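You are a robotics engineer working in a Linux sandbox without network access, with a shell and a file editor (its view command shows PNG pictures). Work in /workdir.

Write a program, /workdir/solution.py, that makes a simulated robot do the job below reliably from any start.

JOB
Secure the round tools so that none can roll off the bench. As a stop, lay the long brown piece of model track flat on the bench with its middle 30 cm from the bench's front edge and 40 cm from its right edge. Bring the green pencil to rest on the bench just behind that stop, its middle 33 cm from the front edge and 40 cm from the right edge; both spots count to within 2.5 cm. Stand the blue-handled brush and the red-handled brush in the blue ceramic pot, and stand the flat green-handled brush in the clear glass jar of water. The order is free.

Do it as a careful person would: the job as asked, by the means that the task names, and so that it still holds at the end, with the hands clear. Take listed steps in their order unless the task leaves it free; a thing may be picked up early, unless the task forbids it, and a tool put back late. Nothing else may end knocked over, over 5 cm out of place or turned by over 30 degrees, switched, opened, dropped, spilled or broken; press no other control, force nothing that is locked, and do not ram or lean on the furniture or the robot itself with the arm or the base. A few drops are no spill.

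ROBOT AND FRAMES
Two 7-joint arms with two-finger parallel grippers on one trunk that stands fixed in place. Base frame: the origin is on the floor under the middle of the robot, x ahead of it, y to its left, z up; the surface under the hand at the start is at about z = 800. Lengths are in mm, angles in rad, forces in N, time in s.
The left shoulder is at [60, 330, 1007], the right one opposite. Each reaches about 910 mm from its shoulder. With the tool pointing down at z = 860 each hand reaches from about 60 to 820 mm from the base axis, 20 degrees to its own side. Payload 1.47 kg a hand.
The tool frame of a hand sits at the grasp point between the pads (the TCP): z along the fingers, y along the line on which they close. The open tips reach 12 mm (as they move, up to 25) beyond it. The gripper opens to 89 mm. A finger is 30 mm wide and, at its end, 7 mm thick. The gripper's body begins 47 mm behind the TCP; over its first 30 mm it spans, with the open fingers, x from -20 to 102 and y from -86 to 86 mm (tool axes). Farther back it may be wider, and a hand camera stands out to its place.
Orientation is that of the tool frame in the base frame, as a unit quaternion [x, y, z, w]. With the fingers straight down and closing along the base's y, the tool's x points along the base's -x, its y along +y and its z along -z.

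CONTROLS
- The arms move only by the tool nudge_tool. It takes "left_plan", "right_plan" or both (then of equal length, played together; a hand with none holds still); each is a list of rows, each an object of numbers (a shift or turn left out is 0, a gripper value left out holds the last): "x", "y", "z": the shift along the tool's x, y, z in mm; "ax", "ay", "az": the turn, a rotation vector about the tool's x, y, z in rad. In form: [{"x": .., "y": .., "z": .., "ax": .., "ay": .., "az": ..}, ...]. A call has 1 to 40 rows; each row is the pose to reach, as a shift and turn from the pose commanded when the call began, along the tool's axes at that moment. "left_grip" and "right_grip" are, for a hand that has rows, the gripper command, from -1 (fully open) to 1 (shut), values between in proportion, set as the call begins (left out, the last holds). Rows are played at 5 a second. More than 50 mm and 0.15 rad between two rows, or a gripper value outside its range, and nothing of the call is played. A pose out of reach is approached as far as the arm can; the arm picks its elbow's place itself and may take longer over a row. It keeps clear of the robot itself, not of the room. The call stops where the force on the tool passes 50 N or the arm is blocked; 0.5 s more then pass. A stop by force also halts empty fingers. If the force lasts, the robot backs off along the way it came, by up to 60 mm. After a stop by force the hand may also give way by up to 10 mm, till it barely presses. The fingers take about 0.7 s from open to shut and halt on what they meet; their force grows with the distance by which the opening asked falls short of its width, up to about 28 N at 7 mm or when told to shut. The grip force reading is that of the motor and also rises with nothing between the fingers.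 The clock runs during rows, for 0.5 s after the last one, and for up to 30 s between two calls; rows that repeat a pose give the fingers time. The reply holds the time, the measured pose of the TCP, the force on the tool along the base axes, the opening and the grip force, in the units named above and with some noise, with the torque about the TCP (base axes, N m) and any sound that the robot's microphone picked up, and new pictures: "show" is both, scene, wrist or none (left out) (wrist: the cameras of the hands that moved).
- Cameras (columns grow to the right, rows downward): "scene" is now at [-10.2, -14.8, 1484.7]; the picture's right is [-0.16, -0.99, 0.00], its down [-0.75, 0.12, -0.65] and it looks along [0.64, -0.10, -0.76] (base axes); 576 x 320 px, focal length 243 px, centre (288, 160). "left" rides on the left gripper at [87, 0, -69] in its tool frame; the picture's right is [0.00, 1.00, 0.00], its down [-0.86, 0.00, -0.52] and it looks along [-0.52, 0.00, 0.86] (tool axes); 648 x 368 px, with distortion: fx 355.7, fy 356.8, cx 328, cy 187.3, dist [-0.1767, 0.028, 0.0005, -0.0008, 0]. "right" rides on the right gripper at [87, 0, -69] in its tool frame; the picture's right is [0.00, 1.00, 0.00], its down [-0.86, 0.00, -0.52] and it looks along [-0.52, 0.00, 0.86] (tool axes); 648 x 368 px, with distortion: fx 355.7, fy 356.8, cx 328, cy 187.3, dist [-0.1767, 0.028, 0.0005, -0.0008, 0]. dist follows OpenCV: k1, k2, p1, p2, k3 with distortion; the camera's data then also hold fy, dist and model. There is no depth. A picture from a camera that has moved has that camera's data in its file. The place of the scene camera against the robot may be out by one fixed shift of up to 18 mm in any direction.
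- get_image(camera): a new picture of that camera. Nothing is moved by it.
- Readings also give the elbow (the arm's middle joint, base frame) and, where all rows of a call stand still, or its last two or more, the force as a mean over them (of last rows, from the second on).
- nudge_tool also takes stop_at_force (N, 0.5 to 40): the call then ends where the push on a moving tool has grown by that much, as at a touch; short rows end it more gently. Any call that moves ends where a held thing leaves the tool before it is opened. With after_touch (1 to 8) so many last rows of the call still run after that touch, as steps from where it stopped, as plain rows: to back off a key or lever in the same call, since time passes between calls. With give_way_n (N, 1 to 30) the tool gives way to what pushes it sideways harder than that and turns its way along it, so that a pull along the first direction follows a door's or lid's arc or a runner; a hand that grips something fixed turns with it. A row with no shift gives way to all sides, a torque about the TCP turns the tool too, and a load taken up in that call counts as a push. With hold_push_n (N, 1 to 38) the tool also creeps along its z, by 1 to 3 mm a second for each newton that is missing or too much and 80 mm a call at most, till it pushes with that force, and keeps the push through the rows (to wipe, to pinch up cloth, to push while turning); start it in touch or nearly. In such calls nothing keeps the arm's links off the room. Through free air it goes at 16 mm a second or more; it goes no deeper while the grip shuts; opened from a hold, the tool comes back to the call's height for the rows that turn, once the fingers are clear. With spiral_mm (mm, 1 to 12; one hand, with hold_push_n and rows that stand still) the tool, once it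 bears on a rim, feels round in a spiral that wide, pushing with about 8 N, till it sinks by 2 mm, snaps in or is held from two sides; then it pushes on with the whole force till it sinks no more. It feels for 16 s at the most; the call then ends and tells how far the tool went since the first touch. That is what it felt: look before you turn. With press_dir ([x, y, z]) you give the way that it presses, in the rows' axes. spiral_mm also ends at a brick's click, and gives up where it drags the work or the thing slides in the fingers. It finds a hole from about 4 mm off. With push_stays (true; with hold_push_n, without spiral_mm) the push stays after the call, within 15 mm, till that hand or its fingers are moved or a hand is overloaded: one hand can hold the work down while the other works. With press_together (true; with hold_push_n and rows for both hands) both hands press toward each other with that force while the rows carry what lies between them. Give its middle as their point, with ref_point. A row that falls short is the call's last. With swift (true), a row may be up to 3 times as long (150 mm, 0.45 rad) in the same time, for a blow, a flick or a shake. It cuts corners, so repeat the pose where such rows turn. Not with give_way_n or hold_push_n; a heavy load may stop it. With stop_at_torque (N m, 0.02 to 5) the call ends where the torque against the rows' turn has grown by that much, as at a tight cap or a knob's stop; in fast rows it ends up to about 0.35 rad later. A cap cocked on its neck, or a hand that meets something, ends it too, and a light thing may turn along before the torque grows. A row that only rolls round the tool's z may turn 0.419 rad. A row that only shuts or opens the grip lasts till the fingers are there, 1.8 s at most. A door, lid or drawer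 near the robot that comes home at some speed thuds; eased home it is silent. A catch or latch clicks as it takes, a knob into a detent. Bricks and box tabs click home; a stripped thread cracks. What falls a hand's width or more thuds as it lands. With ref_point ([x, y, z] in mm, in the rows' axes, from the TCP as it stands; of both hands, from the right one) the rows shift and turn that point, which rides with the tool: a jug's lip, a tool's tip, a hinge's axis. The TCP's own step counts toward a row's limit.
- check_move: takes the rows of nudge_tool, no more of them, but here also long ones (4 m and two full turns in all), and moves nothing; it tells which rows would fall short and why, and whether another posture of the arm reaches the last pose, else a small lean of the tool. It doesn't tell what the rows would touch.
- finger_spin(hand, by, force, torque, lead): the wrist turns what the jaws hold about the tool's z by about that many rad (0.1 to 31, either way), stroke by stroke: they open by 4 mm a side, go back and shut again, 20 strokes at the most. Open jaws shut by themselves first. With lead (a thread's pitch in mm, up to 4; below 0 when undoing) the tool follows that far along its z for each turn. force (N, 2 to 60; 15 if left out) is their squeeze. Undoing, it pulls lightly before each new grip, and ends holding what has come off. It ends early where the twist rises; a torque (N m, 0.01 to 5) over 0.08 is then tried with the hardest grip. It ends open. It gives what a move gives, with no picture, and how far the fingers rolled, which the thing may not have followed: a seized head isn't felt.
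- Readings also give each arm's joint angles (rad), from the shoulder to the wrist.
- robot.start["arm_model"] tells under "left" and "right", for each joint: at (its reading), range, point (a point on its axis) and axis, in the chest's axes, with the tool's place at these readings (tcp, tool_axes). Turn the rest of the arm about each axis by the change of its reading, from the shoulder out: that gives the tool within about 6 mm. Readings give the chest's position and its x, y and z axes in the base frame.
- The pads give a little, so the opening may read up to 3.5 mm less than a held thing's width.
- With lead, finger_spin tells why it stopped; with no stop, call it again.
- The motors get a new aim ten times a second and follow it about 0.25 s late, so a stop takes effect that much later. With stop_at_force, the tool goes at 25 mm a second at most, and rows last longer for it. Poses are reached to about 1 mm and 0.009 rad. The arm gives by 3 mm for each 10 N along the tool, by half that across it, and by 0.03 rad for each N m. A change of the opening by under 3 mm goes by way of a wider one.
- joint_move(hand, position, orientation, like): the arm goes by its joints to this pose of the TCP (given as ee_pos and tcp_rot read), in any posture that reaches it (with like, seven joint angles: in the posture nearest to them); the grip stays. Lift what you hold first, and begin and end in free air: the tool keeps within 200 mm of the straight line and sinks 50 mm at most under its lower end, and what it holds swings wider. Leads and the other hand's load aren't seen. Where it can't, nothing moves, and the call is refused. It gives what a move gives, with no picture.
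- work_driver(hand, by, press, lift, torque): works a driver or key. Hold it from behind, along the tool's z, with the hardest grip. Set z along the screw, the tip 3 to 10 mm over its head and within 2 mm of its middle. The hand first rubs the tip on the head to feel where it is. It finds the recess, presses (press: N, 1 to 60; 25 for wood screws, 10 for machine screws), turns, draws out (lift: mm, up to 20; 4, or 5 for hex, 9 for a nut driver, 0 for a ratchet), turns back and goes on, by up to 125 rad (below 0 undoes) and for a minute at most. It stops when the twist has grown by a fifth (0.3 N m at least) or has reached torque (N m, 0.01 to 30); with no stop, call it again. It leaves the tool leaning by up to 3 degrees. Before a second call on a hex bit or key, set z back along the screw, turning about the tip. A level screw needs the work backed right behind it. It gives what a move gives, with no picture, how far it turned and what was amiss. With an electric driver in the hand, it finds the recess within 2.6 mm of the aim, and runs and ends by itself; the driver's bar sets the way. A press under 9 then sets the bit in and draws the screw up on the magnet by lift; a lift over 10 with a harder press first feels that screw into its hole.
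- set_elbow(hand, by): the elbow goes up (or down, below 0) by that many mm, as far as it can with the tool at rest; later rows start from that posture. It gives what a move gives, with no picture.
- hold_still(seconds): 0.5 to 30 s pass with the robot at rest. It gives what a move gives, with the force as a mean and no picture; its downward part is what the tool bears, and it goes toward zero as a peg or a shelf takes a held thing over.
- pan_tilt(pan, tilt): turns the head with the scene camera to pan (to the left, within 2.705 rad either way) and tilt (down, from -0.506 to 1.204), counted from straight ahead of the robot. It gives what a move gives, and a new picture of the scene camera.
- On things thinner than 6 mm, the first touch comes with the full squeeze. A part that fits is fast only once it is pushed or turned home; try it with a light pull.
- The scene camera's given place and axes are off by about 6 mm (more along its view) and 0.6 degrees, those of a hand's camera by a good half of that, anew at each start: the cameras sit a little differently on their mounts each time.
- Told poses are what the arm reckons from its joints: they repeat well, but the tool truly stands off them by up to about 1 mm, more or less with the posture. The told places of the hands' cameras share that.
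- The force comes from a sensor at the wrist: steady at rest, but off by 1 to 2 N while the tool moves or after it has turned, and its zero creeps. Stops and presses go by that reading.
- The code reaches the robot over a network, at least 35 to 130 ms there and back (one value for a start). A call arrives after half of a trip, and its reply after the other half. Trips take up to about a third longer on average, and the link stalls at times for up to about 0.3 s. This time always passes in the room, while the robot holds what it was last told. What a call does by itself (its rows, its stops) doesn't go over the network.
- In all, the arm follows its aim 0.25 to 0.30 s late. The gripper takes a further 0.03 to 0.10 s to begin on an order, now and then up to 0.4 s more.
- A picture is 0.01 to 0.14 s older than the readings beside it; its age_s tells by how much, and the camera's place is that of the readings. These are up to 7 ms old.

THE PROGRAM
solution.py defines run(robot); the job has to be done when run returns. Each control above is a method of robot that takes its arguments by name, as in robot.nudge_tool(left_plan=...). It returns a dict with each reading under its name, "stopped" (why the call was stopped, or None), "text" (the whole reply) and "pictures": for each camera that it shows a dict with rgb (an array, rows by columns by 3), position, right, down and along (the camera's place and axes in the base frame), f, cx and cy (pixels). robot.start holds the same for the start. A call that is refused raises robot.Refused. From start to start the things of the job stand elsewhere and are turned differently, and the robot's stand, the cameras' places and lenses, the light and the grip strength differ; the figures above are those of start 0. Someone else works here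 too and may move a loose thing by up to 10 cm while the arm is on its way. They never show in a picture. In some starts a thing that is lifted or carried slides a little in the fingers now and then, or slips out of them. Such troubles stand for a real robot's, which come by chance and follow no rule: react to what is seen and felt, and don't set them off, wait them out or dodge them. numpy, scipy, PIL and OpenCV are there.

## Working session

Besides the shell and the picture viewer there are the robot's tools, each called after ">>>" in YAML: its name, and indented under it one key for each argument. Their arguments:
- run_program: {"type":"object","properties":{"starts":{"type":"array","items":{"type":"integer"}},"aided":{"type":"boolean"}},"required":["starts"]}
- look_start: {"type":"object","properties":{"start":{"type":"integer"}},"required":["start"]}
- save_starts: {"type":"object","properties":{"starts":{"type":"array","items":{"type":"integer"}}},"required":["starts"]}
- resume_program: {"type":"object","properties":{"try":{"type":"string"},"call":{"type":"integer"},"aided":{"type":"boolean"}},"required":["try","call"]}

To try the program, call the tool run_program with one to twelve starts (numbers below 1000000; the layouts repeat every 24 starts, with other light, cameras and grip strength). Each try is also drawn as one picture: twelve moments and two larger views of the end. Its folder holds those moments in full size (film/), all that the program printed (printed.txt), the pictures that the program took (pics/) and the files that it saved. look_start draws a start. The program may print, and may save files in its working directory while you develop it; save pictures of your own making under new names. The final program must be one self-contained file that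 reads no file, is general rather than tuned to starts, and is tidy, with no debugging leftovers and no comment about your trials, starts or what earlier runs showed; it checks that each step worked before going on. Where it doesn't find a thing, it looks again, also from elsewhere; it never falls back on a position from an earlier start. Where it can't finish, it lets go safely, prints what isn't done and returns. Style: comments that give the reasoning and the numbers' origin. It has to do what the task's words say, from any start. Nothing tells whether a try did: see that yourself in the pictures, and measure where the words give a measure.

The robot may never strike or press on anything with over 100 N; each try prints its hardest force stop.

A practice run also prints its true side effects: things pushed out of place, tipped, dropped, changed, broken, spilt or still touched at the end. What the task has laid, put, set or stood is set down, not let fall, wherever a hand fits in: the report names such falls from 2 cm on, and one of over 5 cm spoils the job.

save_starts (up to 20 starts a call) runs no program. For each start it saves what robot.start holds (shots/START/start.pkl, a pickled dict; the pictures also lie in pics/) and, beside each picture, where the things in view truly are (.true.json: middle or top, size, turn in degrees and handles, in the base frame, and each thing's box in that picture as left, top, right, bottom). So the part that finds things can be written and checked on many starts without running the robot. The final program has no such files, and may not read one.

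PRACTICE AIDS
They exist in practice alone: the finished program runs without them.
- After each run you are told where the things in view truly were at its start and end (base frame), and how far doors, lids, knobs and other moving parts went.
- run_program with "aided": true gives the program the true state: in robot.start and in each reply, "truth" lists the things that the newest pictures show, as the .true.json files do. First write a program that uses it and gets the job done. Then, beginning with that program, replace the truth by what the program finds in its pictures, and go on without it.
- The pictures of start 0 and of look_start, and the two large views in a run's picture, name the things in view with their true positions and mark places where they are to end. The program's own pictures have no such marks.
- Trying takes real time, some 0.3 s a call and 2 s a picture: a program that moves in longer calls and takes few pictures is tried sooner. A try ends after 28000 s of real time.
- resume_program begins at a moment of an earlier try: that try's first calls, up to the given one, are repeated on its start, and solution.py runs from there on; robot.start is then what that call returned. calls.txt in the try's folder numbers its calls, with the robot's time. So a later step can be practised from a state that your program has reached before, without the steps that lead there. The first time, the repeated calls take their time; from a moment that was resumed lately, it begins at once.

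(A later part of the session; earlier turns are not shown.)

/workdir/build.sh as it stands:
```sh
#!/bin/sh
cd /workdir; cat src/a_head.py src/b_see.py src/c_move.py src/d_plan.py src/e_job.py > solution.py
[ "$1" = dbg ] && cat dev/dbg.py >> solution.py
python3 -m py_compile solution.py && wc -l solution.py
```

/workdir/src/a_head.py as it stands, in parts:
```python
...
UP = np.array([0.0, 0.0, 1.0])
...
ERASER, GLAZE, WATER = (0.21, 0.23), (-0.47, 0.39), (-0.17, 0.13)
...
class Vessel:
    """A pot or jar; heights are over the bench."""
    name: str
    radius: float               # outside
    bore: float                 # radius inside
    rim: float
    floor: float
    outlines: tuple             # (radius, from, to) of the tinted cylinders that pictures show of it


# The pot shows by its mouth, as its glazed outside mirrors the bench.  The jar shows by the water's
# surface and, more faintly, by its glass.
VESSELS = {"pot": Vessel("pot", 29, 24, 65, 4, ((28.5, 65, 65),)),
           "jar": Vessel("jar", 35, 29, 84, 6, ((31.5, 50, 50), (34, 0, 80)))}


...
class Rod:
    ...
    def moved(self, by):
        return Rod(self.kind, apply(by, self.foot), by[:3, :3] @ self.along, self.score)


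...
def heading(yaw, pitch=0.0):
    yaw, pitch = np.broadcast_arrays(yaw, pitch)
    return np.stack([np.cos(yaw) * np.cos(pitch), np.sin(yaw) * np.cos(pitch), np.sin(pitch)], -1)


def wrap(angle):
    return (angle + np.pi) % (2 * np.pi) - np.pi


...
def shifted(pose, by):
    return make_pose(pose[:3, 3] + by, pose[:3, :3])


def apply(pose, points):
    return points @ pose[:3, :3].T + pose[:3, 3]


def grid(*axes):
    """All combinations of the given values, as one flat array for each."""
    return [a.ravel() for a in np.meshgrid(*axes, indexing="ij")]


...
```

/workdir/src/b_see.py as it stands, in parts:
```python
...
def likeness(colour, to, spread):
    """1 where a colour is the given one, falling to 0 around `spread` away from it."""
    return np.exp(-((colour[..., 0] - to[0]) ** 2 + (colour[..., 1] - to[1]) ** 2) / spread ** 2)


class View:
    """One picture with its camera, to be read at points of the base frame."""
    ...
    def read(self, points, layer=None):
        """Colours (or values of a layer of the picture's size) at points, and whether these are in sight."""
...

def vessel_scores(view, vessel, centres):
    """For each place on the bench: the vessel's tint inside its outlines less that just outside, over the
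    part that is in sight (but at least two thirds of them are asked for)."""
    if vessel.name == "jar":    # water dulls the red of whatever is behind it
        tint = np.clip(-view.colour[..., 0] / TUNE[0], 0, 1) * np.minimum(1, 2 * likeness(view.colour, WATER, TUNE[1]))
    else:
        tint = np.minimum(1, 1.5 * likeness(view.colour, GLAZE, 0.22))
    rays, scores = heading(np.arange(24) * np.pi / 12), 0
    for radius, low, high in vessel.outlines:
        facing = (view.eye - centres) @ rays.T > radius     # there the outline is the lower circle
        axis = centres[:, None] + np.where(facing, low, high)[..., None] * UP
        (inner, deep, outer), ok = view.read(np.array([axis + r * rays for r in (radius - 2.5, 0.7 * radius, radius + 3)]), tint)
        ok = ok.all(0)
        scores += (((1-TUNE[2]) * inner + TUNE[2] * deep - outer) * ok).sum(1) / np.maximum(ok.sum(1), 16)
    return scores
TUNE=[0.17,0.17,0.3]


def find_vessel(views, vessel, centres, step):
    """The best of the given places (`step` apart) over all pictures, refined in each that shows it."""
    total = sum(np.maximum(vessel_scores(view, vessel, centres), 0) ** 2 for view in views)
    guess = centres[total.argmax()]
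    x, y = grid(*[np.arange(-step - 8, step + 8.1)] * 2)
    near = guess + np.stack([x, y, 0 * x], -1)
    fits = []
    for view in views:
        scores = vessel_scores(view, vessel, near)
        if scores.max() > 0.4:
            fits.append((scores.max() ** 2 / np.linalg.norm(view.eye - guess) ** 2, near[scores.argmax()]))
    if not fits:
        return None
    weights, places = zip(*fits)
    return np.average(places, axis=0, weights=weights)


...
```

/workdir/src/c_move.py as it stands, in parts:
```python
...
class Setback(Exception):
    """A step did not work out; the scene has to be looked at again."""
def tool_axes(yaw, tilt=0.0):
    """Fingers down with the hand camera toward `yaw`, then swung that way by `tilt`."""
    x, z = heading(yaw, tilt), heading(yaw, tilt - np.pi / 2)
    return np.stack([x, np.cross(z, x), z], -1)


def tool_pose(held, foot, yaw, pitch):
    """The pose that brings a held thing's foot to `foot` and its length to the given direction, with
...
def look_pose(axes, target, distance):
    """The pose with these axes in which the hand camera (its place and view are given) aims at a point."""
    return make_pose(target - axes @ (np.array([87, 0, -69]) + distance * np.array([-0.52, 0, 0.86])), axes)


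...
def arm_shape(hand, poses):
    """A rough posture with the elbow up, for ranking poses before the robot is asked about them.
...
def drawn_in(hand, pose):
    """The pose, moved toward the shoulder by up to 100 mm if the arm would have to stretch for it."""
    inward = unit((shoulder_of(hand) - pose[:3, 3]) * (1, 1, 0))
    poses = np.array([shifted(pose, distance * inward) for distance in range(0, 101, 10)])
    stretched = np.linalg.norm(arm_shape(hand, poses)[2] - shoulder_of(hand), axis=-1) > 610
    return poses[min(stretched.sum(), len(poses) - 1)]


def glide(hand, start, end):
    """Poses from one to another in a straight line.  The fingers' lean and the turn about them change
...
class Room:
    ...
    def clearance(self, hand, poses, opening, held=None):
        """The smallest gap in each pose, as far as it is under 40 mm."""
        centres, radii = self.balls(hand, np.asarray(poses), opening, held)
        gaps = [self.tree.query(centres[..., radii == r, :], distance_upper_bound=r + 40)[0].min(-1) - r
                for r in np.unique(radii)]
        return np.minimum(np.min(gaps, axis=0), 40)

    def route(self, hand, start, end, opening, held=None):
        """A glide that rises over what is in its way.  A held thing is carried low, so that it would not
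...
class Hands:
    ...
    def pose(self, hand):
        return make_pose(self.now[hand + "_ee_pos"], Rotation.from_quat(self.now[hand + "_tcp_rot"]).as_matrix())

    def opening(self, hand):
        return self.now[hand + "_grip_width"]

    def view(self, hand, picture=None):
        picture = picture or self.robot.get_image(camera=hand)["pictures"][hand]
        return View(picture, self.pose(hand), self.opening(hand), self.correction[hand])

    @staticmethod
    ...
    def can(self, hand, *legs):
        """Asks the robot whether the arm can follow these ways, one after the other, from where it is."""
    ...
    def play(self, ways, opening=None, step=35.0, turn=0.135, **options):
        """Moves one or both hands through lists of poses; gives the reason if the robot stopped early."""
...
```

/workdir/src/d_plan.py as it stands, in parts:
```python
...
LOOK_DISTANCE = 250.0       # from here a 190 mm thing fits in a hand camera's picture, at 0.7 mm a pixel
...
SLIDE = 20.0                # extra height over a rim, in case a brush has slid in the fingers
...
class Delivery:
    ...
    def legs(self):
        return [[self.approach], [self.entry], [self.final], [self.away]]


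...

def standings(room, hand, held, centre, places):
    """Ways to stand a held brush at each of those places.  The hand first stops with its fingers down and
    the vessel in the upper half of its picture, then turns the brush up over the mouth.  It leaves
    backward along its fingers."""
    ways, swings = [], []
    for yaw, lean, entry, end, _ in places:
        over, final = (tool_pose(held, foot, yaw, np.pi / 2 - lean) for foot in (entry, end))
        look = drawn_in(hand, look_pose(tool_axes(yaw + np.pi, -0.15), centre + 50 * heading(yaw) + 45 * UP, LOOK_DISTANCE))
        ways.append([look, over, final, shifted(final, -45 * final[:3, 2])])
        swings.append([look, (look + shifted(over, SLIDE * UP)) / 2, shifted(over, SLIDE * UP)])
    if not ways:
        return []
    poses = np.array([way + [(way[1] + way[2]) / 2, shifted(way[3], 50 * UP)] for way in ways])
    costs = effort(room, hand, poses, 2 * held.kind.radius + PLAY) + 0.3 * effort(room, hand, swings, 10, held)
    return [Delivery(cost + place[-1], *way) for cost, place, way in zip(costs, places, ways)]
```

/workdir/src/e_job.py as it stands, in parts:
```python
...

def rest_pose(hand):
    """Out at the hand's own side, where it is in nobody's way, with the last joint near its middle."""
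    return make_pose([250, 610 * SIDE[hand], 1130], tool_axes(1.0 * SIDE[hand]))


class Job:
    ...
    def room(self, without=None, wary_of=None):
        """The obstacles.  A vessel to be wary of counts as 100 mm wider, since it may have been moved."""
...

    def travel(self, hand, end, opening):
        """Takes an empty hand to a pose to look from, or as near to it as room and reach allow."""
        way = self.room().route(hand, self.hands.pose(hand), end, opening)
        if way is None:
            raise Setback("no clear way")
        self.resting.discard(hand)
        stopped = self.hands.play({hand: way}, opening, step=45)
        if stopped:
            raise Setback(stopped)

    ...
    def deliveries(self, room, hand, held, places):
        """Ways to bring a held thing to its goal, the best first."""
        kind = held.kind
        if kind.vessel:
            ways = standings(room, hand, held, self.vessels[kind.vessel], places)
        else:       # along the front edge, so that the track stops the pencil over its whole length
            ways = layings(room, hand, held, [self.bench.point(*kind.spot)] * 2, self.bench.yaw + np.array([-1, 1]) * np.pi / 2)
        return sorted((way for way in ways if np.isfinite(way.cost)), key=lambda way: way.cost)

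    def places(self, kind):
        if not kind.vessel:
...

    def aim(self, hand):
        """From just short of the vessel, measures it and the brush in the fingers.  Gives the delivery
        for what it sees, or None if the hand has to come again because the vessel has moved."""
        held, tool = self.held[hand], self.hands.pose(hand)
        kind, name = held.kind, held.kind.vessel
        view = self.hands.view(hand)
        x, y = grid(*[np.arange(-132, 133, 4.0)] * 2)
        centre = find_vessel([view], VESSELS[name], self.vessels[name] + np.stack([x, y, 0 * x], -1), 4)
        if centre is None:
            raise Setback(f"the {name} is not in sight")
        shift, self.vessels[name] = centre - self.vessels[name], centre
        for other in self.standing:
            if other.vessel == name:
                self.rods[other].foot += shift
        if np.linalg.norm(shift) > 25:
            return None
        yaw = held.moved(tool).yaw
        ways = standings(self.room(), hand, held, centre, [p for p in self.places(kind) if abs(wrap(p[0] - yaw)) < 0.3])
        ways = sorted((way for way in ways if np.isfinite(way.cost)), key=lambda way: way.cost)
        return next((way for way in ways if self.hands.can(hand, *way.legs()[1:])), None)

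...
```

```bash
cd /workdir; cat dev/e_aim.py dev/off.py dev/dbg.py; cat /tmp/t.py; cat dev/ev.sh dev/lg.sh dev/sh.py; ls runs
```

```text
import sys,glob; sys.path.insert(0,'/workdir/dev')
from off import *
K={k.name:k for k in KINDS}
def load(first='008'):
    D=[]
    for run in sorted(glob.glob('/workdir/runs/0*/shots.pkl')):
        run=run.split('/')[-2]
        if run<first: continue
        S=shots(run); corr={s['hand']:s['corr'] for s in S}; seen=0
        for i,s in enumerate(S):
            if not s['truth']: continue
            ctx=s['ctx'][-1]
            if ctx=='aim':
                name,foot,along=s['held'][s['hand']]; k=K[name]; names=[k.vessel]; held=Rod(k,foot,along)
            elif ctx=='survey' and (i<10 or i>=len(S)-16): names=['jar','pot']; held=None
            else: continue
            v=View(s['pic'],s['tool'],s['opening'],corr[s['hand']],held)
            for name in names:
                t=truth(s,name)
                if t: D.append((name,ctx+('' if i<10 or ctx=='aim' else '2'),run,s['n'],v,np.array([*t['centre'][:2],800.])))
    return D
def ev(D,name,ctxs,show=4,ves=None):
    ves=ves or VESSELS[name]
    x,y=grid(*[np.arange(-240,241,6.)]*2); far=np.stack([x,y,0*x],-1)[np.hypot(x,y)>25]
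    x,y=grid(*[np.arange(-12,13.)]*2); near=np.stack([x,y,0*x],-1)
    for ctx in ctxs:
        R=[]
        for nm,cx,run,n,v,c in D:
            if nm!=name or cx!=ctx or not v.read(c+np.array([[0,30,50],[0,-30,50],[30,0,50],[-30,0,50.]]))[1].sum()>=(2 if cx=='aim' else 4): continue
            sc=vessel_scores(v,ves,c+near); i=sc.argmax(); o=vessel_scores(v,ves,c+far)
            d=near[i]; fw=unit((c-v.eye)*(1,1,0))
            R.append((sc[i],o.max(),np.linalg.norm(d),d@fw,run,n,(c+far[o.argmax()])[:2]))
        A=np.array([r[:4] for r in R])
        print(name,ctx,len(R),'score min/5%/med',np.percentile(A[:,0],[0,5,50]),'false max/95%',np.percentile(A[:,1],[100,95]),'margin min',(A[:,0]-A[:,1]).min().round(2),'err mean/max',A[:,2].mean().round(1),A[:,2].max().round(1),'bias',A[:,3].mean().round(1))
        for r in sorted(R,key=lambda r:r[0]-r[1])[:show]: print('    ',np.array(r[:4]),*r[4:])
if __name__=='__main__':
    D=load()
    for name in ('jar','pot'): ev(D,name,('aim','survey','survey2'))
"""offline helpers: load the program without dbg, rebuild a Job from a run's first survey"""
import pickle,numpy as np,cv2,types,sys
from PIL import Image
np.set_printoptions(precision=2,suppress=True,linewidth=200)
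src=''.join(open(f'/workdir/src/{n}.py').read() for n in ('a_head','b_see','c_move','d_plan','e_job'))
M=types.ModuleType('M'); sys.modules['M']=M; exec(compile(src,'solution_src','exec'),M.__dict__)
globals().update({k:v for k,v in M.__dict__.items() if not k.startswith('__')})
NAME={'track':'long model track','pencil':'pencil','green-handled brush':'flat paintbrush','blue-handled brush':'round paintbrush','red-handled brush':'stubby paintbrush','pot':'stick pot','jar':'rinse jar'}
def shots(run): return pickle.load(open(f'/workdir/runs/{run}/shots.pkl','rb'))
def view(s): return View(s['pic'],s['tool'],s['opening'],s['corr'])
def truth(s,name):
    return next((t for t in s['truth'] or [] if t['name']==NAME[name]),None)
def job_from(run):
    S=shots(run); corr={s['hand']:s['corr'] for s in S[10:][::-1]}
    first=[s for s in S if s['ctx'][:1]==['survey']][:10]
    views=[View(s['pic'],s['tool'],0,corr.get(s['hand'],np.zeros(3))) for s in first]
    class R: start={}
    j=Job(R); todo=[views]; j.tour=lambda stops: todo.pop() if todo else []
    j.survey(); return j,views,S
def relief_png(j,out,scale=6):
    h=j.relief.height; im=cv2.applyColorMap((np.sqrt(h/330)*255).astype(np.uint8),cv2.COLORMAP_JET)[...,::-1]; im=np.where(h[...,None]>0,im,0).astype(np.uint8)
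    im=np.ascontiguousarray(np.kron(im[::-1,::-1],np.ones((scale,scale,1),np.uint8)))
    def px(p): return (int((h.shape[1]-.5-(p[1]+620)/8)*scale),int((h.shape[0]-.5-(p[0]-100)/8)*scale))
    for r in j.rods.values(): cv2.line(im,px(r.foot),px(r.at(r.kind.length)),(255,255,255),2); cv2.circle(im,px(r.foot),4,(255,0,255),-1)
    for c in j.vessels.values(): cv2.circle(im,px(c),4*scale,(255,255,255),1)
    for i in range(0,h.shape[0],5):
        for k in range(0,h.shape[1],5):
            if 25<h[i,k]<330: cv2.putText(im,f'{h[i,k]:.0f}',tuple(np.array(px(j.relief.ground[i,k]))-[10,-4]),0,0.33,(255,255,255),1)
    Image.fromarray(im).save(out)


# ===== development instrumentation (never part of the final file) =====
import pickle, time, traceback, functools
np.set_printoptions(precision=1, suppress=True, linewidth=200)
_NAME={'track':'long model track','pencil':'pencil','green-handled brush':'flat paintbrush','blue-handled brush':'round paintbrush','red-handled brush':'stubby paintbrush','pot':'stick pot','jar':'rinse jar'}
_SPYHELD=True; _LOG=open('log.txt','w'); _TR={}; _SHOTS=[]; _N=[0]; _CTX=[]
def _log(*a): print(*a,file=_LOG,flush=True)
class _Spy:
    def __init__(s,r): s._r=r; s.start=r.start; s.Refused=r.Refused; s._note(r.start); s.job=None
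    def _note(s,r):
        for t in r.get('truth',[]): _TR[t['name']]=t
    def __getattr__(s,name):
        def call(**k):
            _N[0]+=1
            try: r=getattr(s._r,name)(**k)
            except s.Refused as e: _log(f'  #{_N[0]} {name} REFUSED {e}'); raise
            s._note(r)
            if name=='check_move': _log(f'  #{_N[0]} check',[x for x in k],r['text'][:230].replace('(1 is at the shoulder)',''))
            elif name=='get_image':
                h=k['camera']; j=s.job
                _SHOTS.append(dict(n=_N[0],hand=h,pic=r['pictures'][h],tool=j.hands.pose(h),opening=j.hands.opening(h),corr=j.hands.correction.get(h,np.zeros(3)).copy(),truth=r.get('truth'),ctx=list(_CTX),held={a:(b.kind.name,b.foot.copy(),b.along.copy()) for a,b in j.held.items()}))
                _log(f'  #{_N[0]} image',h)
            else:
                for h in SIDE:
                    if h+'_plan' in k or k.get('hand')==h:
                        _log(f'  #{_N[0]} {name[:5]} {h} n{len(k.get(h+"_plan",[]))} t{r["t"]} p{r[h+"_ee_pos"]} w{r[h+"_grip_width"]} F{r[h+"_force"]} q{np.round(r[h+"_joint angles"],1)} m{arm_shape(h,make_pose(r[h+"_ee_pos"],Rotation.from_quat(r[h+"_tcp_rot"]).as_matrix()))[1]:.1f} ez{r[h+"_elbow"][2]:.0f}',(r['stopped'] or '')[:150].replace('the force on the tool changed by as much as was asked','TOUCH').split('; the commanded')[0],*[f'{a}={b}' for a,b in r.items() if 'sound' in a or 'hear' in a])
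            if name=='nudge_tool' and _SPYHELD and 'truth' in s.start:
                for h,held in s.job.held.items():
                    if h+'_plan' in k:
                        rr=s._r.get_image(camera=h); t=[t for t in rr.get('truth',[]) if t['name']==_NAME[held.kind.name]]
                        T=make_pose(r[h+"_ee_pos"],Rotation.from_quat(r[h+"_tcp_rot"]).as_matrix()); m=held.moved(T)
                        _SHOTS.append(dict(n=_N[0],hand=h,pic=rr['pictures'][h],tool=T,opening=r[h+'_grip_width'],corr=s.job.hands.correction[h].copy(),truth=rr.get('truth'),ctx=list(_CTX)+['spy'],held={h:(held.kind.name,held.foot.copy(),held.along.copy())}))
                        if t: _log('    held err (tool)',(np.array(t[0]['centre'])-m.middle)@T[:3,:3],'tilt',t[0]['tilt'],'vs',round(np.degrees(np.arcsin(abs(m.along[2])))))
            return r
        return call
def _rod(r):
    if r is None: return 'None'
    t=_TR.get(_NAME[r.kind.name]); o=f'{r.kind.name} mid{r.middle} yaw{np.degrees(r.yaw):.0f} pitch{np.degrees(np.arcsin(r.along[2])):.0f} s{r.score:.2f}'
    return o+(f' ERR{r.middle-t["centre"]} true yaw{t["yaw"]} tilt{t["tilt"]}' if t else '')
def _trace(cls,name,after=None):
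    f=getattr(cls,name)
    @functools.wraps(f)
    def g(self,*a,**k):
        _log('>',name,*[getattr(x,'name',x) for x in a if isinstance(x,(Kind,str,bool,Grasp))],k or ''); _CTX.append(name); t=time.process_time()
        try: r=f(self,*a,**k)
        except Setback as e: _log('! SETBACK in',name,e); raise
        finally: _CTX.pop()
        if after: after(self,r,*a)
        if time.process_time()-t>3: _log('<',name,f'cpu {time.process_time()-t:.1f}')
        return r
    setattr(cls,name,g)
def _state(j,*_):
    _log('= bench',j.bench.corner,round(np.degrees(j.bench.yaw),1),'corr',j.hands.correction)
    for r in j.rods.values(): _log('=',_rod(r),'STANDING' if r.kind in j.standing else '')
    for n,c in j.vessels.items(): _log('=',n,c,*(['ERR',(c-_TR[_NAME[n]]['centre'])[:2]] if _NAME[n] in _TR else []))
def _heldnow(j,h):
    if h in j.held: _log('= held',j.held[h].foot,j.held[h].along*100,_rod(j.held[h].moved(j.hands.pose(h))))
_trace(Job,'survey',_state); _trace(Job,'choose',lambda j,r,*a:_log('= chose',r)); _trace(Job,'look_closely',lambda j,r,g,k:_log('=',r,_rod(j.rods[k])))
_trace(Job,'take',lambda j,r,g,k:_heldnow(j,g.hand)); _trace(Job,'lay',_state); _trace(Job,'stand',_state); _trace(Job,'rest'); _trace(Job,'carry',lambda j,r,*a:_log('= cost',round(r.cost,2),'final',r.final[:3,3],r.final[:3,2]*100))
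_trace(Job,'aim',lambda j,r,h:(_heldnow(j,h),_log('= vessels',j.vessels,'final',r and r.final[:3,3]))); _trace(Job,'let_go'); _trace(Job,'free_hands'); _trace(Job,'handle')
_run=run; _init=Job.__init__
def _init2(self,robot): robot.job=self; _init(self,robot)
Job.__init__=_init2
def run(robot):
    try: _run(_Spy(robot))
    except BaseException: _log(traceback.format_exc()); raise
    finally: pickle.dump(_SHOTS,open('shots.pkl','wb'))
import sys,glob; sys.path.insert(0,'/workdir/dev')
import e_aim
from e_aim import *
D=[d for d in load() if d[0]=='jar']
def mk(outl,scale,clip,deepw,gate,gap):
    def f(view,vessel,centres):
        key=(scale,gate)
        if getattr(view,'_k',None)!=key:
            view._k=key; view._t=(np.clip(-view.colour[...,0]/scale,0,1)*np.minimum(1,2*likeness(view.colour,WATER,gate))).astype(np.float32)
        rays,scores=heading(np.arange(24)*np.pi/12),0
        for radius,low,high,w in outl:
            facing=(view.eye-centres)@rays.T>radius
            axis=centres[:,None]+np.where(facing,low,high)[...,None]*UP
            (inner,deep,outer),ok=view.read(np.array([axis+r*rays for r in (radius-gap,0.6*radius,radius+gap)]),view._t)
            ok=ok.all(0)
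            e=np.clip(((1-deepw)*inner+deepw*deep-outer)/clip,-1,1)
            scores+=w*(e*ok).sum(1)/np.maximum(ok.sum(1),16)
        return scores
    return f
H=((32,0,50,1),)
for args in ((H,0.11,1,0.3,0.17,2.7),(H,0.2,0.4,0.3,0.17,2.7),(H,0.2,0.3,0.0,0.17,2.7),(H,0.2,0.4,0.3,0.22,3.5),(H,0.16,0.5,0.3,0.2,3.5),(((32,0,50,.7),(31.5,50,50,.3)),0.2,0.4,0.3,0.2,3),(((32,0,50,.6),(34,0,80,.4)),0.2,0.4,0.2,0.2,3)):
    print(args); e_aim.vessel_scores=mk(*args); ev(D,'jar',('aim','survey','survey2'),0)
#!/bin/sh
# events of runs in one line each
for r in "$@"; do echo "== $r"; grep "^! SETBACK in handle\|held err\|^> handle\|^> survey\|= chose\|Traceback\|Error" $r/log.txt | sed -e 's/held err (tool)//; s/-handled brush//; s/= chose Grasp(hand=.\(.\)[a-z]*., facing=\([-0-9]*\), tilt=\([-0-9.]*\), at=\([0-9]*\).*/G(\1 \2 \3 \4)/; s/! SETBACK in handle/!!/; s/; the commanded.*//; s/> handle/\n>/' | awk '/ tilt .* vs /{gsub(/[][]/," "); k=sprintf("%.0f,%.0f/%d",$1,$3,$5-$7); d=($1-a)^2+($3-b)^2+($5-$7-c)^2; if(d>6||!on){printf " [%s]",k}; a=$1;b=$3;c=$5-$7;on=1; next} /^$/{printf "\n"; next} {on=0; printf " %s",$0}'; echo; done
#!/bin/sh
# short form of a log: lg.sh run [from] [to]
awk -v a=${2:-0} -v b=${3:-99999} '/^  #[0-9]+ /{n=substr($1,2)+0} n>=a && n<=b' $1/log.txt | grep -v "image\|^> rest\|every row\|= bench" | sed -e 's/ nudge / /; s/ m-\?[0-9.]* ez[0-9]*//; s/stopped in row//; s/(\(left\|right\) hand)//; s/-handled brush//' | cut -c1-${W:-190}
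"""sh.py run out.png cols  n1 n2 ... | ctx:NAME  -> montage of the program's pictures"""
import sys,pickle,numpy as np,cv2
from PIL import Image
run,out,cols=sys.argv[1],sys.argv[2],int(sys.argv[3])
S=pickle.load(open(run+'/shots.pkl','rb'))
sel=[]
for a in sys.argv[4:]:
    if a.startswith('ctx:'): sel+=[s for s in S if s['ctx'] and s['ctx'][-1]==a[4:]]
    else: sel+=[s for s in S if s['n']==int(a)]
sel=sel[:12]
ims=[]
for s in sel:
    im=np.ascontiguousarray(np.asarray(s['pic']['rgb'],np.uint8)).copy()
    cv2.putText(im,f"#{s['n']} {s['hand']}",(5,18),0,0.6,(255,255,0),2); ims.append(im)
while len(ims)%cols: ims.append(np.zeros_like(ims[0]))
Image.fromarray(np.vstack([np.hstack(ims[i:i+cols]) for i in range(0,len(ims),cols)])).save(out)
print([s['n'] for s in sel])
002_start1
003_start0
004_start0
005_start0
006_start24
006_start25
006_start26
006_start27
006_start28
006_start29
006_start30
006_start31
006_start32
006_start33
006_start34
006_start35
007_start0
008_start0
009_start1
009_start2
009_start3
009_start4
010_start1
010_start2
010_start5
010_start6
010_start7
011_start10
011_start11
011_start27
011_start28
011_start8
011_start9
```

```bash
cd /workdir; python dev/sh.py runs/011_start11 /tmp/a.png 2 ctx:aim; python dev/sh.py runs/011_start27 /tmp/b.png 2 ctx:aim; sh dev/ev.sh runs/011*
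```

```text
[111, 157, 203, 249, 295, 341, 387, 433, 464]
[111, 139, 191, 240]
== runs/011_start10
 > survey 
 > track  G(r 1 0 87) [4,0/0]
 > pencil  G(l -1 0 86) [3,0/4]
 > green  G(l 1 0.65 112) [1,-0/1]
 > blue  G(l 1 0.65 98) [1,2/1]
 > red  = chose None G(r 1 0.3 78) [9,-6/7]
 > red  G(l 1 0.65 96) [2,1/2] [2,0/-2] > survey 
== runs/011_start11
 > survey 
 > track  G(r 1 0 87) !! it is not between the fingers > survey 
 > track  G(r 1 0 87) [-2,0/0]
 > pencil  G(l 1 0 86) [-2,1/0]
 > green  G(l 1 0.65 120) [-3,-2/1] [-1,-1/-2] !! the jar is not in sight [1,0/0] > survey 
 > green  G(l 1 0.65 112) [-1,-2/2] [-2,-1/-2] !! the jar is not in sight [-1,-1/2] > survey 
 > green  G(l 1 0.65 112) [-1,-0/1] !! the jar is not in sight [1,2/1] > survey 
 > green  G(l 1 0.65 112) [-1,-2/2] [-2,-2/-1] !! the jar is not in sight [-0,-1/1] > survey 
 > green  G(l 1 0.65 112) [-1,-1/2] [-2,-1/-2] !! the jar is not in sight [-1,-1/2] > survey 
 > green  G(l 1 0.65 112) [-2,-2/2] [-4,-3/-1] !! the jar is not in sight [-3,-2/2] > survey 
 > green  G(l 1 0.65 112) [-2,-2/2] [-3,-3/-2] !! the jar is not in sight [-2,-1/2] > survey 
 > blue  G(r 1 0.65 98) [0,0/1]
 > red  G(r 1 0.3 89) G(r 1 0.5 89) [7,-6/7] [4,-8/7] > survey 
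== runs/011_start27
 > survey 
 > track  G(r 1 0 87) !! it is not between the fingers > survey 
 > track  G(r 1 0 87) [0,0/0]
 > pencil  G(l -1 0 86) [2,-0/1]
 > green  G(l 1 0.65 112) [-2,-2/1]
 > blue  G(r 1 0.65 98) [0,-0/1] !! the pot is not in sight [0,1/1] > survey 
 > blue  G(l 1 0.65 98) [1,-2/1]
 > red  = chose None G(r 1 0 60) [13,-8/7]
 > red  G(l 1 0.65 96) [1,-2/1] > survey 
== runs/011_start28
 > survey 
 > track  G(r 1 0 87) [-1,-0/0] [-5,32/0] !! the right hand did not get there: stopped in row 25 (right hand): the held thing left the tool > survey 
 > track  G(r -1 0 87) [-2,-0/0]
 > pencil  G(l -1 0 86) [1,0/1]
 > green  G(l 1 0.65 112) [1,1/1]
 > blue  G(r 1 0.5 98) [1,1/2]
 > red  G(r 1 0.3 89) G(r 1 0.5 89) [8,-5/7] > survey 
== runs/011_start8
 > survey 
 > track  G(r 1 0 87) [1,0/0]
 > pencil  G(r 1 0 86) [-0,-0/0]
 > green  G(l 1 0.5 112) [1,1/2] [2,1/-1]
 > blue  G(r 1 0.65 98) [-0,-1/1]
 > red  G(r 1 0.3 89) [10,-5/7] [8,-6/7] > survey 
== runs/011_start9
 > survey 
 > pencil  G(r 1 0 86) !! it is not between the fingers > survey 
 > track  G(r -1 0 87) [-1,-0/0]
 > pencil  G(r -1 0 86) [6,0/5] [5,1/17]
 > green  G(l 1 0.65 120) [-2,-2/1]
 > blue  G(l 1 0.65 98) [1,1/2]
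 > red  = chose None G(r 1 0 60) [15,-8/7]
 > red  G(l 1 0.65 96) [1,-2/1] > survey 
```

View /tmp/a.png

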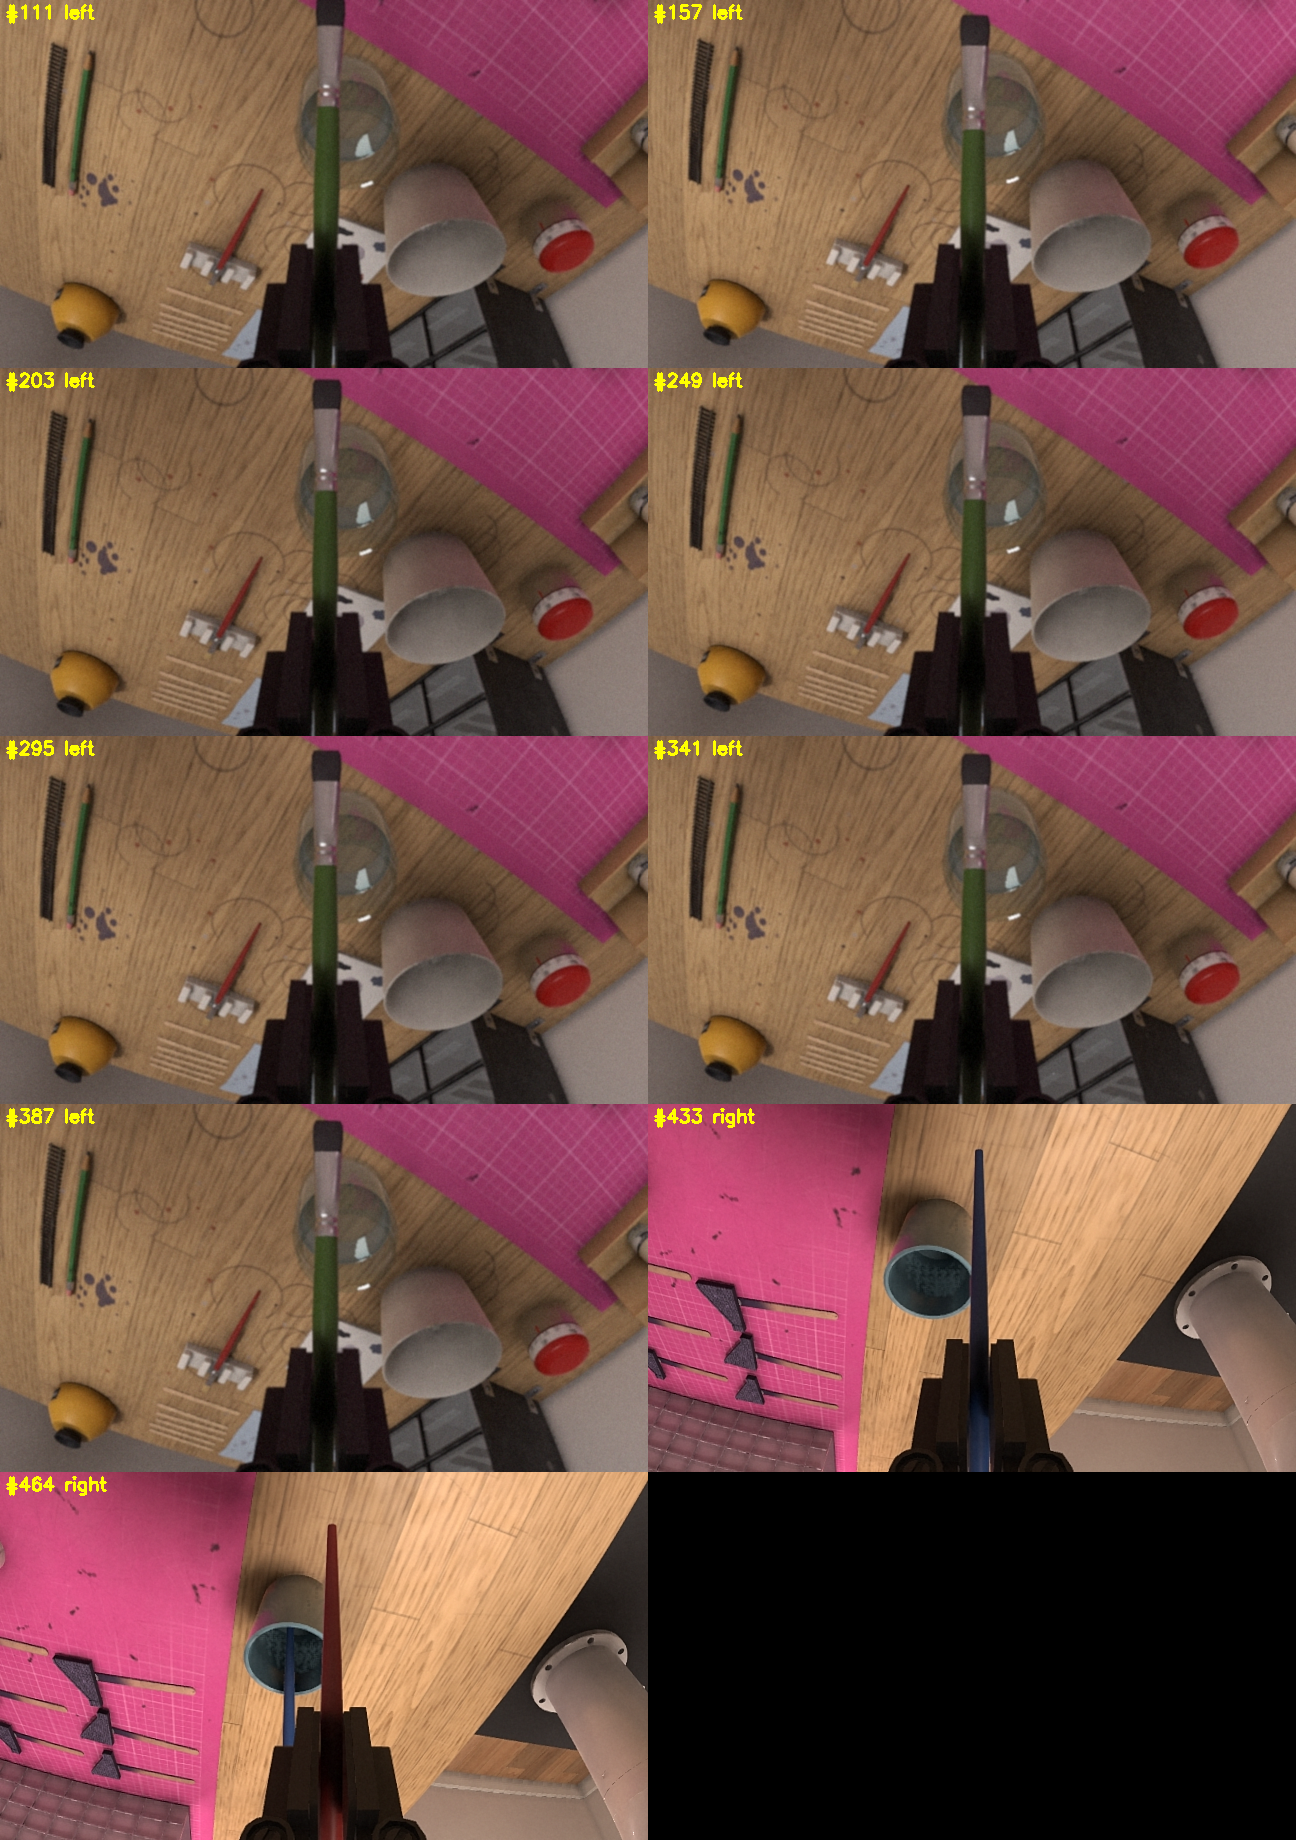

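View /tmp/b.png

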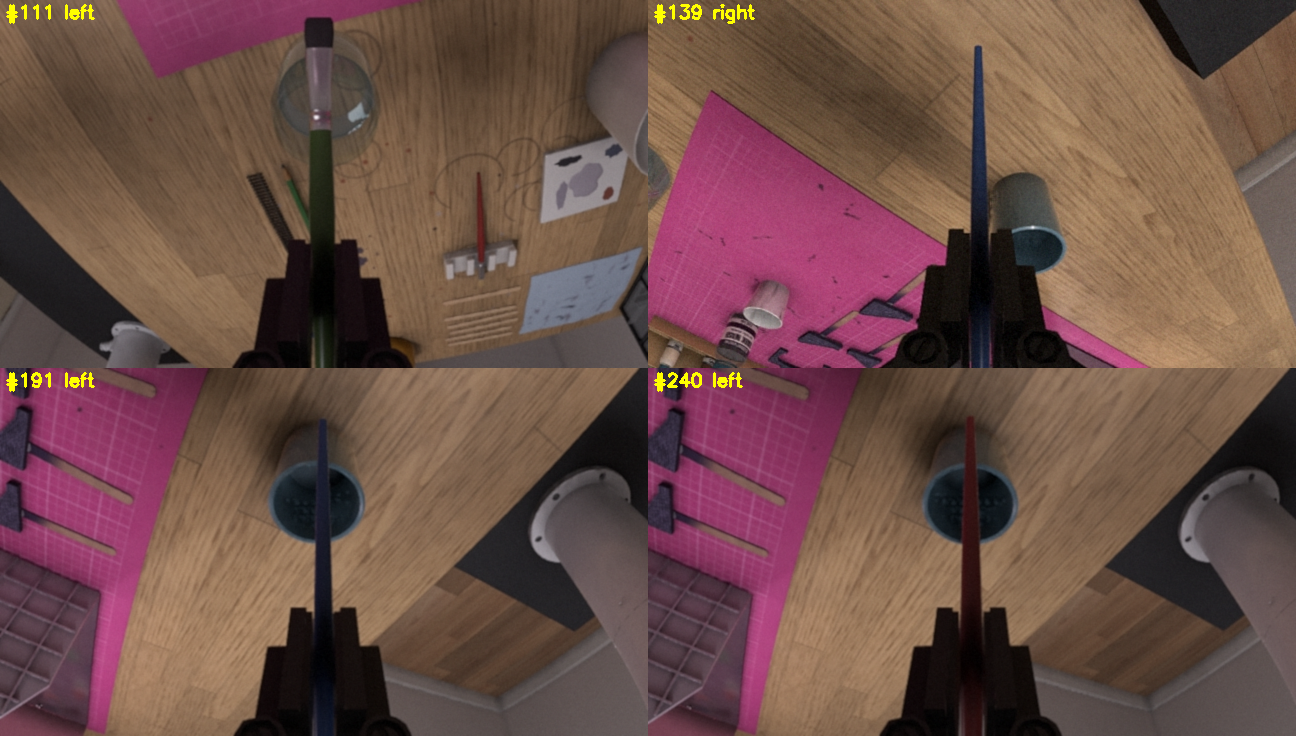

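```bash
cd /workdir; python - <<'E'
import re
def sub(f,a,b):
    s=open(f).read(); assert s.count(a)==1,(f,a,s.count(a)); open(f,'w').write(s.replace(a,b))
sub('src/a_head.py','''    outlines: tuple             # (radius, from, to) of the tinted cylinders that pictures show of it


# The pot shows by its mouth, as its glazed outside mirrors the bench.  The jar shows by the water's
# surface and, more faintly, by its glass.
VESSELS = {"pot": Vessel("pot", 29, 24, 65, 4, ((28.5, 65, 65),)),
           "jar": Vessel("jar", 35, 29, 84, 6, ((31.5, 50, 50), (34, 0, 80)))}
''','''    outline: tuple              # radius, bottom and top of the tinted cylinder that pictures show of it


# The pot shows by its mouth, as its glazed outside mirrors the bench.  The jar shows by its water.
VESSELS = {"pot": Vessel("pot", 29, 24, 65, 4, (28.5, 65, 65)),
           "jar": Vessel("jar", 35, 29, 84, 6, (32, 0, 50))}
''')
s=open('src/b_see.py').read()
a=s.index('def vessel_scores'); b=s.index('def find_vessel')
s=s[:a]+'''def vessel_scores(view, vessel, centres):
    """For each place on the bench: the vessel's tint just inside its outline less that just outside, as a
    mean over what is in sight of it (which should be two thirds at least)."""
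    if vessel.name == "jar":    # water dulls the red of whatever is behind it, by 0.06 to 0.2
        tint = np.clip(-view.colour[..., 0], 0, 0.2) / 0.06 * np.minimum(1, 2 * likeness(view.colour, WATER, 0.17))
    else:
        tint = np.minimum(1, 1.5 * likeness(view.colour, GLAZE, 0.22))
    radius, bottom, top = vessel.outline
    rays = heading(np.arange(24) * np.pi / 12)
    facing = (view.eye - centres) @ rays.T > radius         # there the outline is the bottom's circle
    axis = centres[:, None] + np.where(facing, bottom, top)[..., None] * UP
    (inner, outer), ok = view.read(np.array([axis + (radius + gap) * rays for gap in (-2.7, 2.7)]), tint)
    ok = ok.all(0)
    return (np.clip(inner - outer, -1, 1) * ok).sum(1) / np.maximum(ok.sum(1), 16)


'''+s[b:]
open('src/b_see.py','w').write(s)
E
time python dev/e_aim.py
```

```text
jar aim 22 score min/5%/med [0.86 0.87 0.96] false max/95% [0.7  0.68] margin min 0.16 err mean/max 2.1 5.4 bias -1.1
     [0.86 0.7  2.24 2.23] 011_start28 118 [806. -42.]
     [ 1.    0.68  1.41 -1.24] 010_start1 111 [799. -46.]
     [ 1.    0.66  2.   -0.6 ] 009_start1 68 [799. -46.]
     [ 0.93  0.55  1.41 -1.4 ] 011_start11 157 [891.  -4.]
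jar survey 23 score min/5%/med [0.89 0.9  1.  ] false max/95% [0.67 0.58] margin min 0.29 err mean/max 3.2 6.4 bias -1.2
     [ 0.96  0.67  3.61 -2.14] 010_start5 11 [796. -93.]
     [ 0.98  0.58  2.24 -1.6 ] 008_start0 5 [795. -49.]
     [ 1.    0.58  1.   -1.  ] 009_start3 5 [798. -48.]
     [ 1.    0.58  1.41 -0.7 ] 011_start9 11 [794. -45.]
jar survey2 83 score min/5%/med [0.6  0.83 0.96] false max/95% [0.71 0.66] margin min 0.13 err mean/max 3.5 12.0 bias 1.6
     [ 0.6   0.47 12.   11.86] 011_start8 169 [ 733. -124.]
     [0.8  0.67 2.   0.4 ] 010_start6 152 [796. -45.]
     [0.85 0.64 3.61 3.49] 010_start5 182 [796. -99.]
     [0.88 0.66 1.41 0.73] 009_start4 176 [800. -48.]
pot aim 32 score min/5%/med [0.5  0.83 0.99] false max/95% [0.22 0.16] margin min 0.38 err mean/max 2.6 5.7 bias -1.8
     [ 0.5   0.12  3.61 -3.61] 011_start27 139 [450. 404.]
     [ 0.82  0.13  2.83 -2.42] 010_start7 138 [203.  28.]
     [ 0.87  0.17  3.61 -0.96] 010_start2 138 [246. 331.]
     [ 0.95  0.22  4.47 -4.2 ] 011_start11 464 [380. 284.]
pot survey 35 score min/5%/med [0.53 0.69 0.96] false max/95% [0.13 0.12] margin min 0.46 err mean/max 3.2 9.5 bias -1.6
     [ 0.53  0.08  8.54 -0.03] 010_start1 15 [438. 250.]
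     [ 0.6   0.06  3.61 -3.56] 011_start28 15 [421. 120.]
     [ 0.73  0.1   9.49 -8.77] 011_start28 14 [433. 156.]
     [ 0.88  0.13  7.81 -7.78] 011_start28 5 [397. 168.]
pot survey2 84 score min/5%/med [0.39 0.67 0.82] false max/95% [0.26 0.22] margin min 0.32 err mean/max 3.1 11.4 bias -1.9
     [ 0.39  0.07 11.4  -1.09] 010_start1 209 [474. 232.]
     [ 0.54  0.16  2.24 -2.23] 011_start28 216 [373. 126.]
     [ 0.57  0.19  3.16 -2.99] 010_start7 161 [179.  58.]
     [ 0.64  0.22  4.24 -0.71] 010_start7 159 [173.  46.]
real	0m13.476s
user	0m12.005s
sys	0m1.944s
```

```bash
cd /workdir; cat > dev/ed.py <<'E'
def sub(f,a,b):
    f='/workdir/src/'+f+'.py'; s=open(f).read(); assert s.count(a)==1,(f,a,s.count(a)); open(f,'w').write(s.replace(a,b))
def between(f,a,b,new):
    f='/workdir/src/'+f+'.py'; s=open(f).read(); i=s.index(a); j=s.index(b,i); open(f,'w').write(s[:i]+new+s[j:])
E
PYTHONPATH=dev python - <<'E'
from ed import *
sub('b_see','if scores.max() > 0.4:','if scores.max() > 0.55:')
sub('c_move','''    def view(self, hand, picture=None):
        picture = picture or self.robot.get_image(camera=hand)["pictures"][hand]
        return View(picture, self.pose(hand), self.opening(hand), self.correction[hand])
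''','''    def view(self, hand, held=None):
        picture = self.robot.get_image(camera=hand)["pictures"][hand]
        return View(picture, self.pose(hand), self.opening(hand), self.correction[hand], held)
''')
between('d_plan','def standings','    if not ways:','''def sighting_pose(hand, centre, yaw):
    """From where a hand with a brush looks at the vessel: as nearly from above as the arm's reach allows, and
    so that the picture has it 60 pixels over the middle, clear of the fingers, and 70 beside the brush."""
    tilts, asides = grid((-0.15, -0.3, -0.45, -0.6), (-50, 50))
    poses = np.array([look_pose(axes, centre + 45 * UP + axes @ (-36, aside, -22), LOOK_DISTANCE)
                      for axes, aside in zip(tool_axes(yaw + np.pi, tilts), asides)])
    return poses[np.argmax(arm_shape(hand, poses)[0] + tilts)]


def standings(room, hand, held, centre, places):
    """Ways to stand a held brush at each of those places.  The hand first stops to look at the vessel, then
    turns the brush up over the mouth.  It leaves backward along its fingers."""
    ways, swings = [], []
    for yaw, lean, entry, end, _ in places:
        over, final = (tool_pose(held, foot, yaw, np.pi / 2 - lean) for foot in (entry, end))
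        look = sighting_pose(hand, centre, yaw)
        ways.append([look, over, final, shifted(final, -45 * final[:3, 2])])
        swings.append([shifted(look, SLIDE * UP), (look + shifted(over, SLIDE * UP)) / 2, shifted(over, SLIDE * UP)])
''')
between('e_job','    def travel','    def rest','''    def travel(self, hand, end, opening=None):
        """Takes a hand to a pose to look from, or as near to it as room and reach allow."""
        way = self.room().route(hand, self.hands.pose(hand), end, opening or self.hands.opening(hand), self.held.get(hand))
        if way is None:
            raise Setback("no clear way")
        self.resting.discard(hand)
        stopped = self.hands.play({hand: way}, opening, step=45)
        if stopped:
            raise Setback(stopped)

''')
between('e_job','    def aim','        shift, self.vessels','''    def aim(self, hand):
        """Measures the vessel from just short of it.  Gives the delivery for what it sees, or None if the hand
        has to come again because the vessel has been moved."""
        held, tool = self.held[hand], self.hands.pose(hand)
        kind, name = held.kind, held.kind.vessel
        x, y = grid(*[np.arange(-132, 133, 4.0)] * 2)
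        around, views = self.vessels[name] + np.stack([x, y, 0 * x], -1), [self.hands.view(hand, held)]
        centre = find_vessel(views, VESSELS[name], around, 4)
        if centre is None or np.linalg.norm(centre - self.vessels[name]) > 10:      # look from its other side too
            aside = (self.vessels[name] - tool[:3, 3]) @ tool[:3, 1]
            self.travel(hand, drawn_in(hand, shifted(tool, 2 * aside * tool[:3, 1] + 30 * UP)))
            centre = find_vessel(views + [self.hands.view(hand, held)], VESSELS[name], around, 4)
        if centre is None:
            self.misses.append(tool[:3, 3])
            raise Setback(f"the {name} is not in sight")
''')
sub('e_job','''        return sorted((way for way in ways if np.isfinite(way.cost)), key=lambda way: way.cost)

    def places''','''        for way in ways:
            way.cost += sum(np.linalg.norm(way.approach[:3, 3] - miss) < 60 for miss in self.misses)
        return sorted((way for way in ways if np.isfinite(way.cost)), key=lambda way: way.cost)

    def places''')
E
grep -n "misses" src/*.py
```

```text
src/d_plan.py:57:def grasps(room, rod, to_stand, misses):
src/d_plan.py:62:    else straight down is best, since the whole width of the pads bears.  `misses` are the points at
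src/d_plan.py:80:        cost += sum(np.linalg.norm(rod.at(grasp.at) - miss) < 10 for miss in misses)
src/e_job.py:53:        self.misses = []            # points at which a grasp failed
src/e_job.py:179:            way.cost += sum(np.linalg.norm(way.approach[:3, 3] - miss) < 60 for miss in self.misses)
src/e_job.py:219:        for cost, grasp in grasps(room, rod, direct and bool(kind.vessel), self.misses)[:8]:
src/e_job.py:256:        self.misses.append(rod.at(grasp.at))
src/e_job.py:277:        self.misses.pop()
src/e_job.py:348:            self.misses.append(tool[:3, 3])
```

```bash
cd /workdir; PYTHONPATH=dev python - <<'E'
from ed import *
sub('d_plan','''        look = sighting_pose(hand, centre, yaw)
        ways.append([look, over, final, shifted(final, -45 * final[:3, 2])])
        swings.append([shifted(look, SLIDE * UP), (look + shifted(over, SLIDE * UP)) / 2, shifted(over, SLIDE * UP)])
''','''        look, high = sighting_pose(hand, centre, yaw), shifted(over, SLIDE * UP)
        look = shifted(look, max(0, entry[2] + SLIDE - apply(look, held.foot)[2]) * UP)
        ways.append([look, over, final, shifted(final, -45 * final[:3, 2])])
        swings.append([look, (look + high) / 2, high])
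''')
between('e_job','        yaw = held.moved(tool).yaw','    def stand','''        room, here, yaw = self.room(), self.hands.pose(hand), held.moved(tool).yaw
        for way in self.deliveries(room, hand, held, [p for p in self.places(kind) if abs(wrap(p[0] - yaw)) < 0.3]):
            swing = glide(hand, here, shifted(way.entry, SLIDE * UP))
            if room.clearance(hand, swing, self.hands.opening(hand), held).min() > 1 and self.hands.can(hand, swing, *way.legs()[1:]):
                return way
        return None

''')
E
./build.sh dbg
```

```text
1434 solution.py
```

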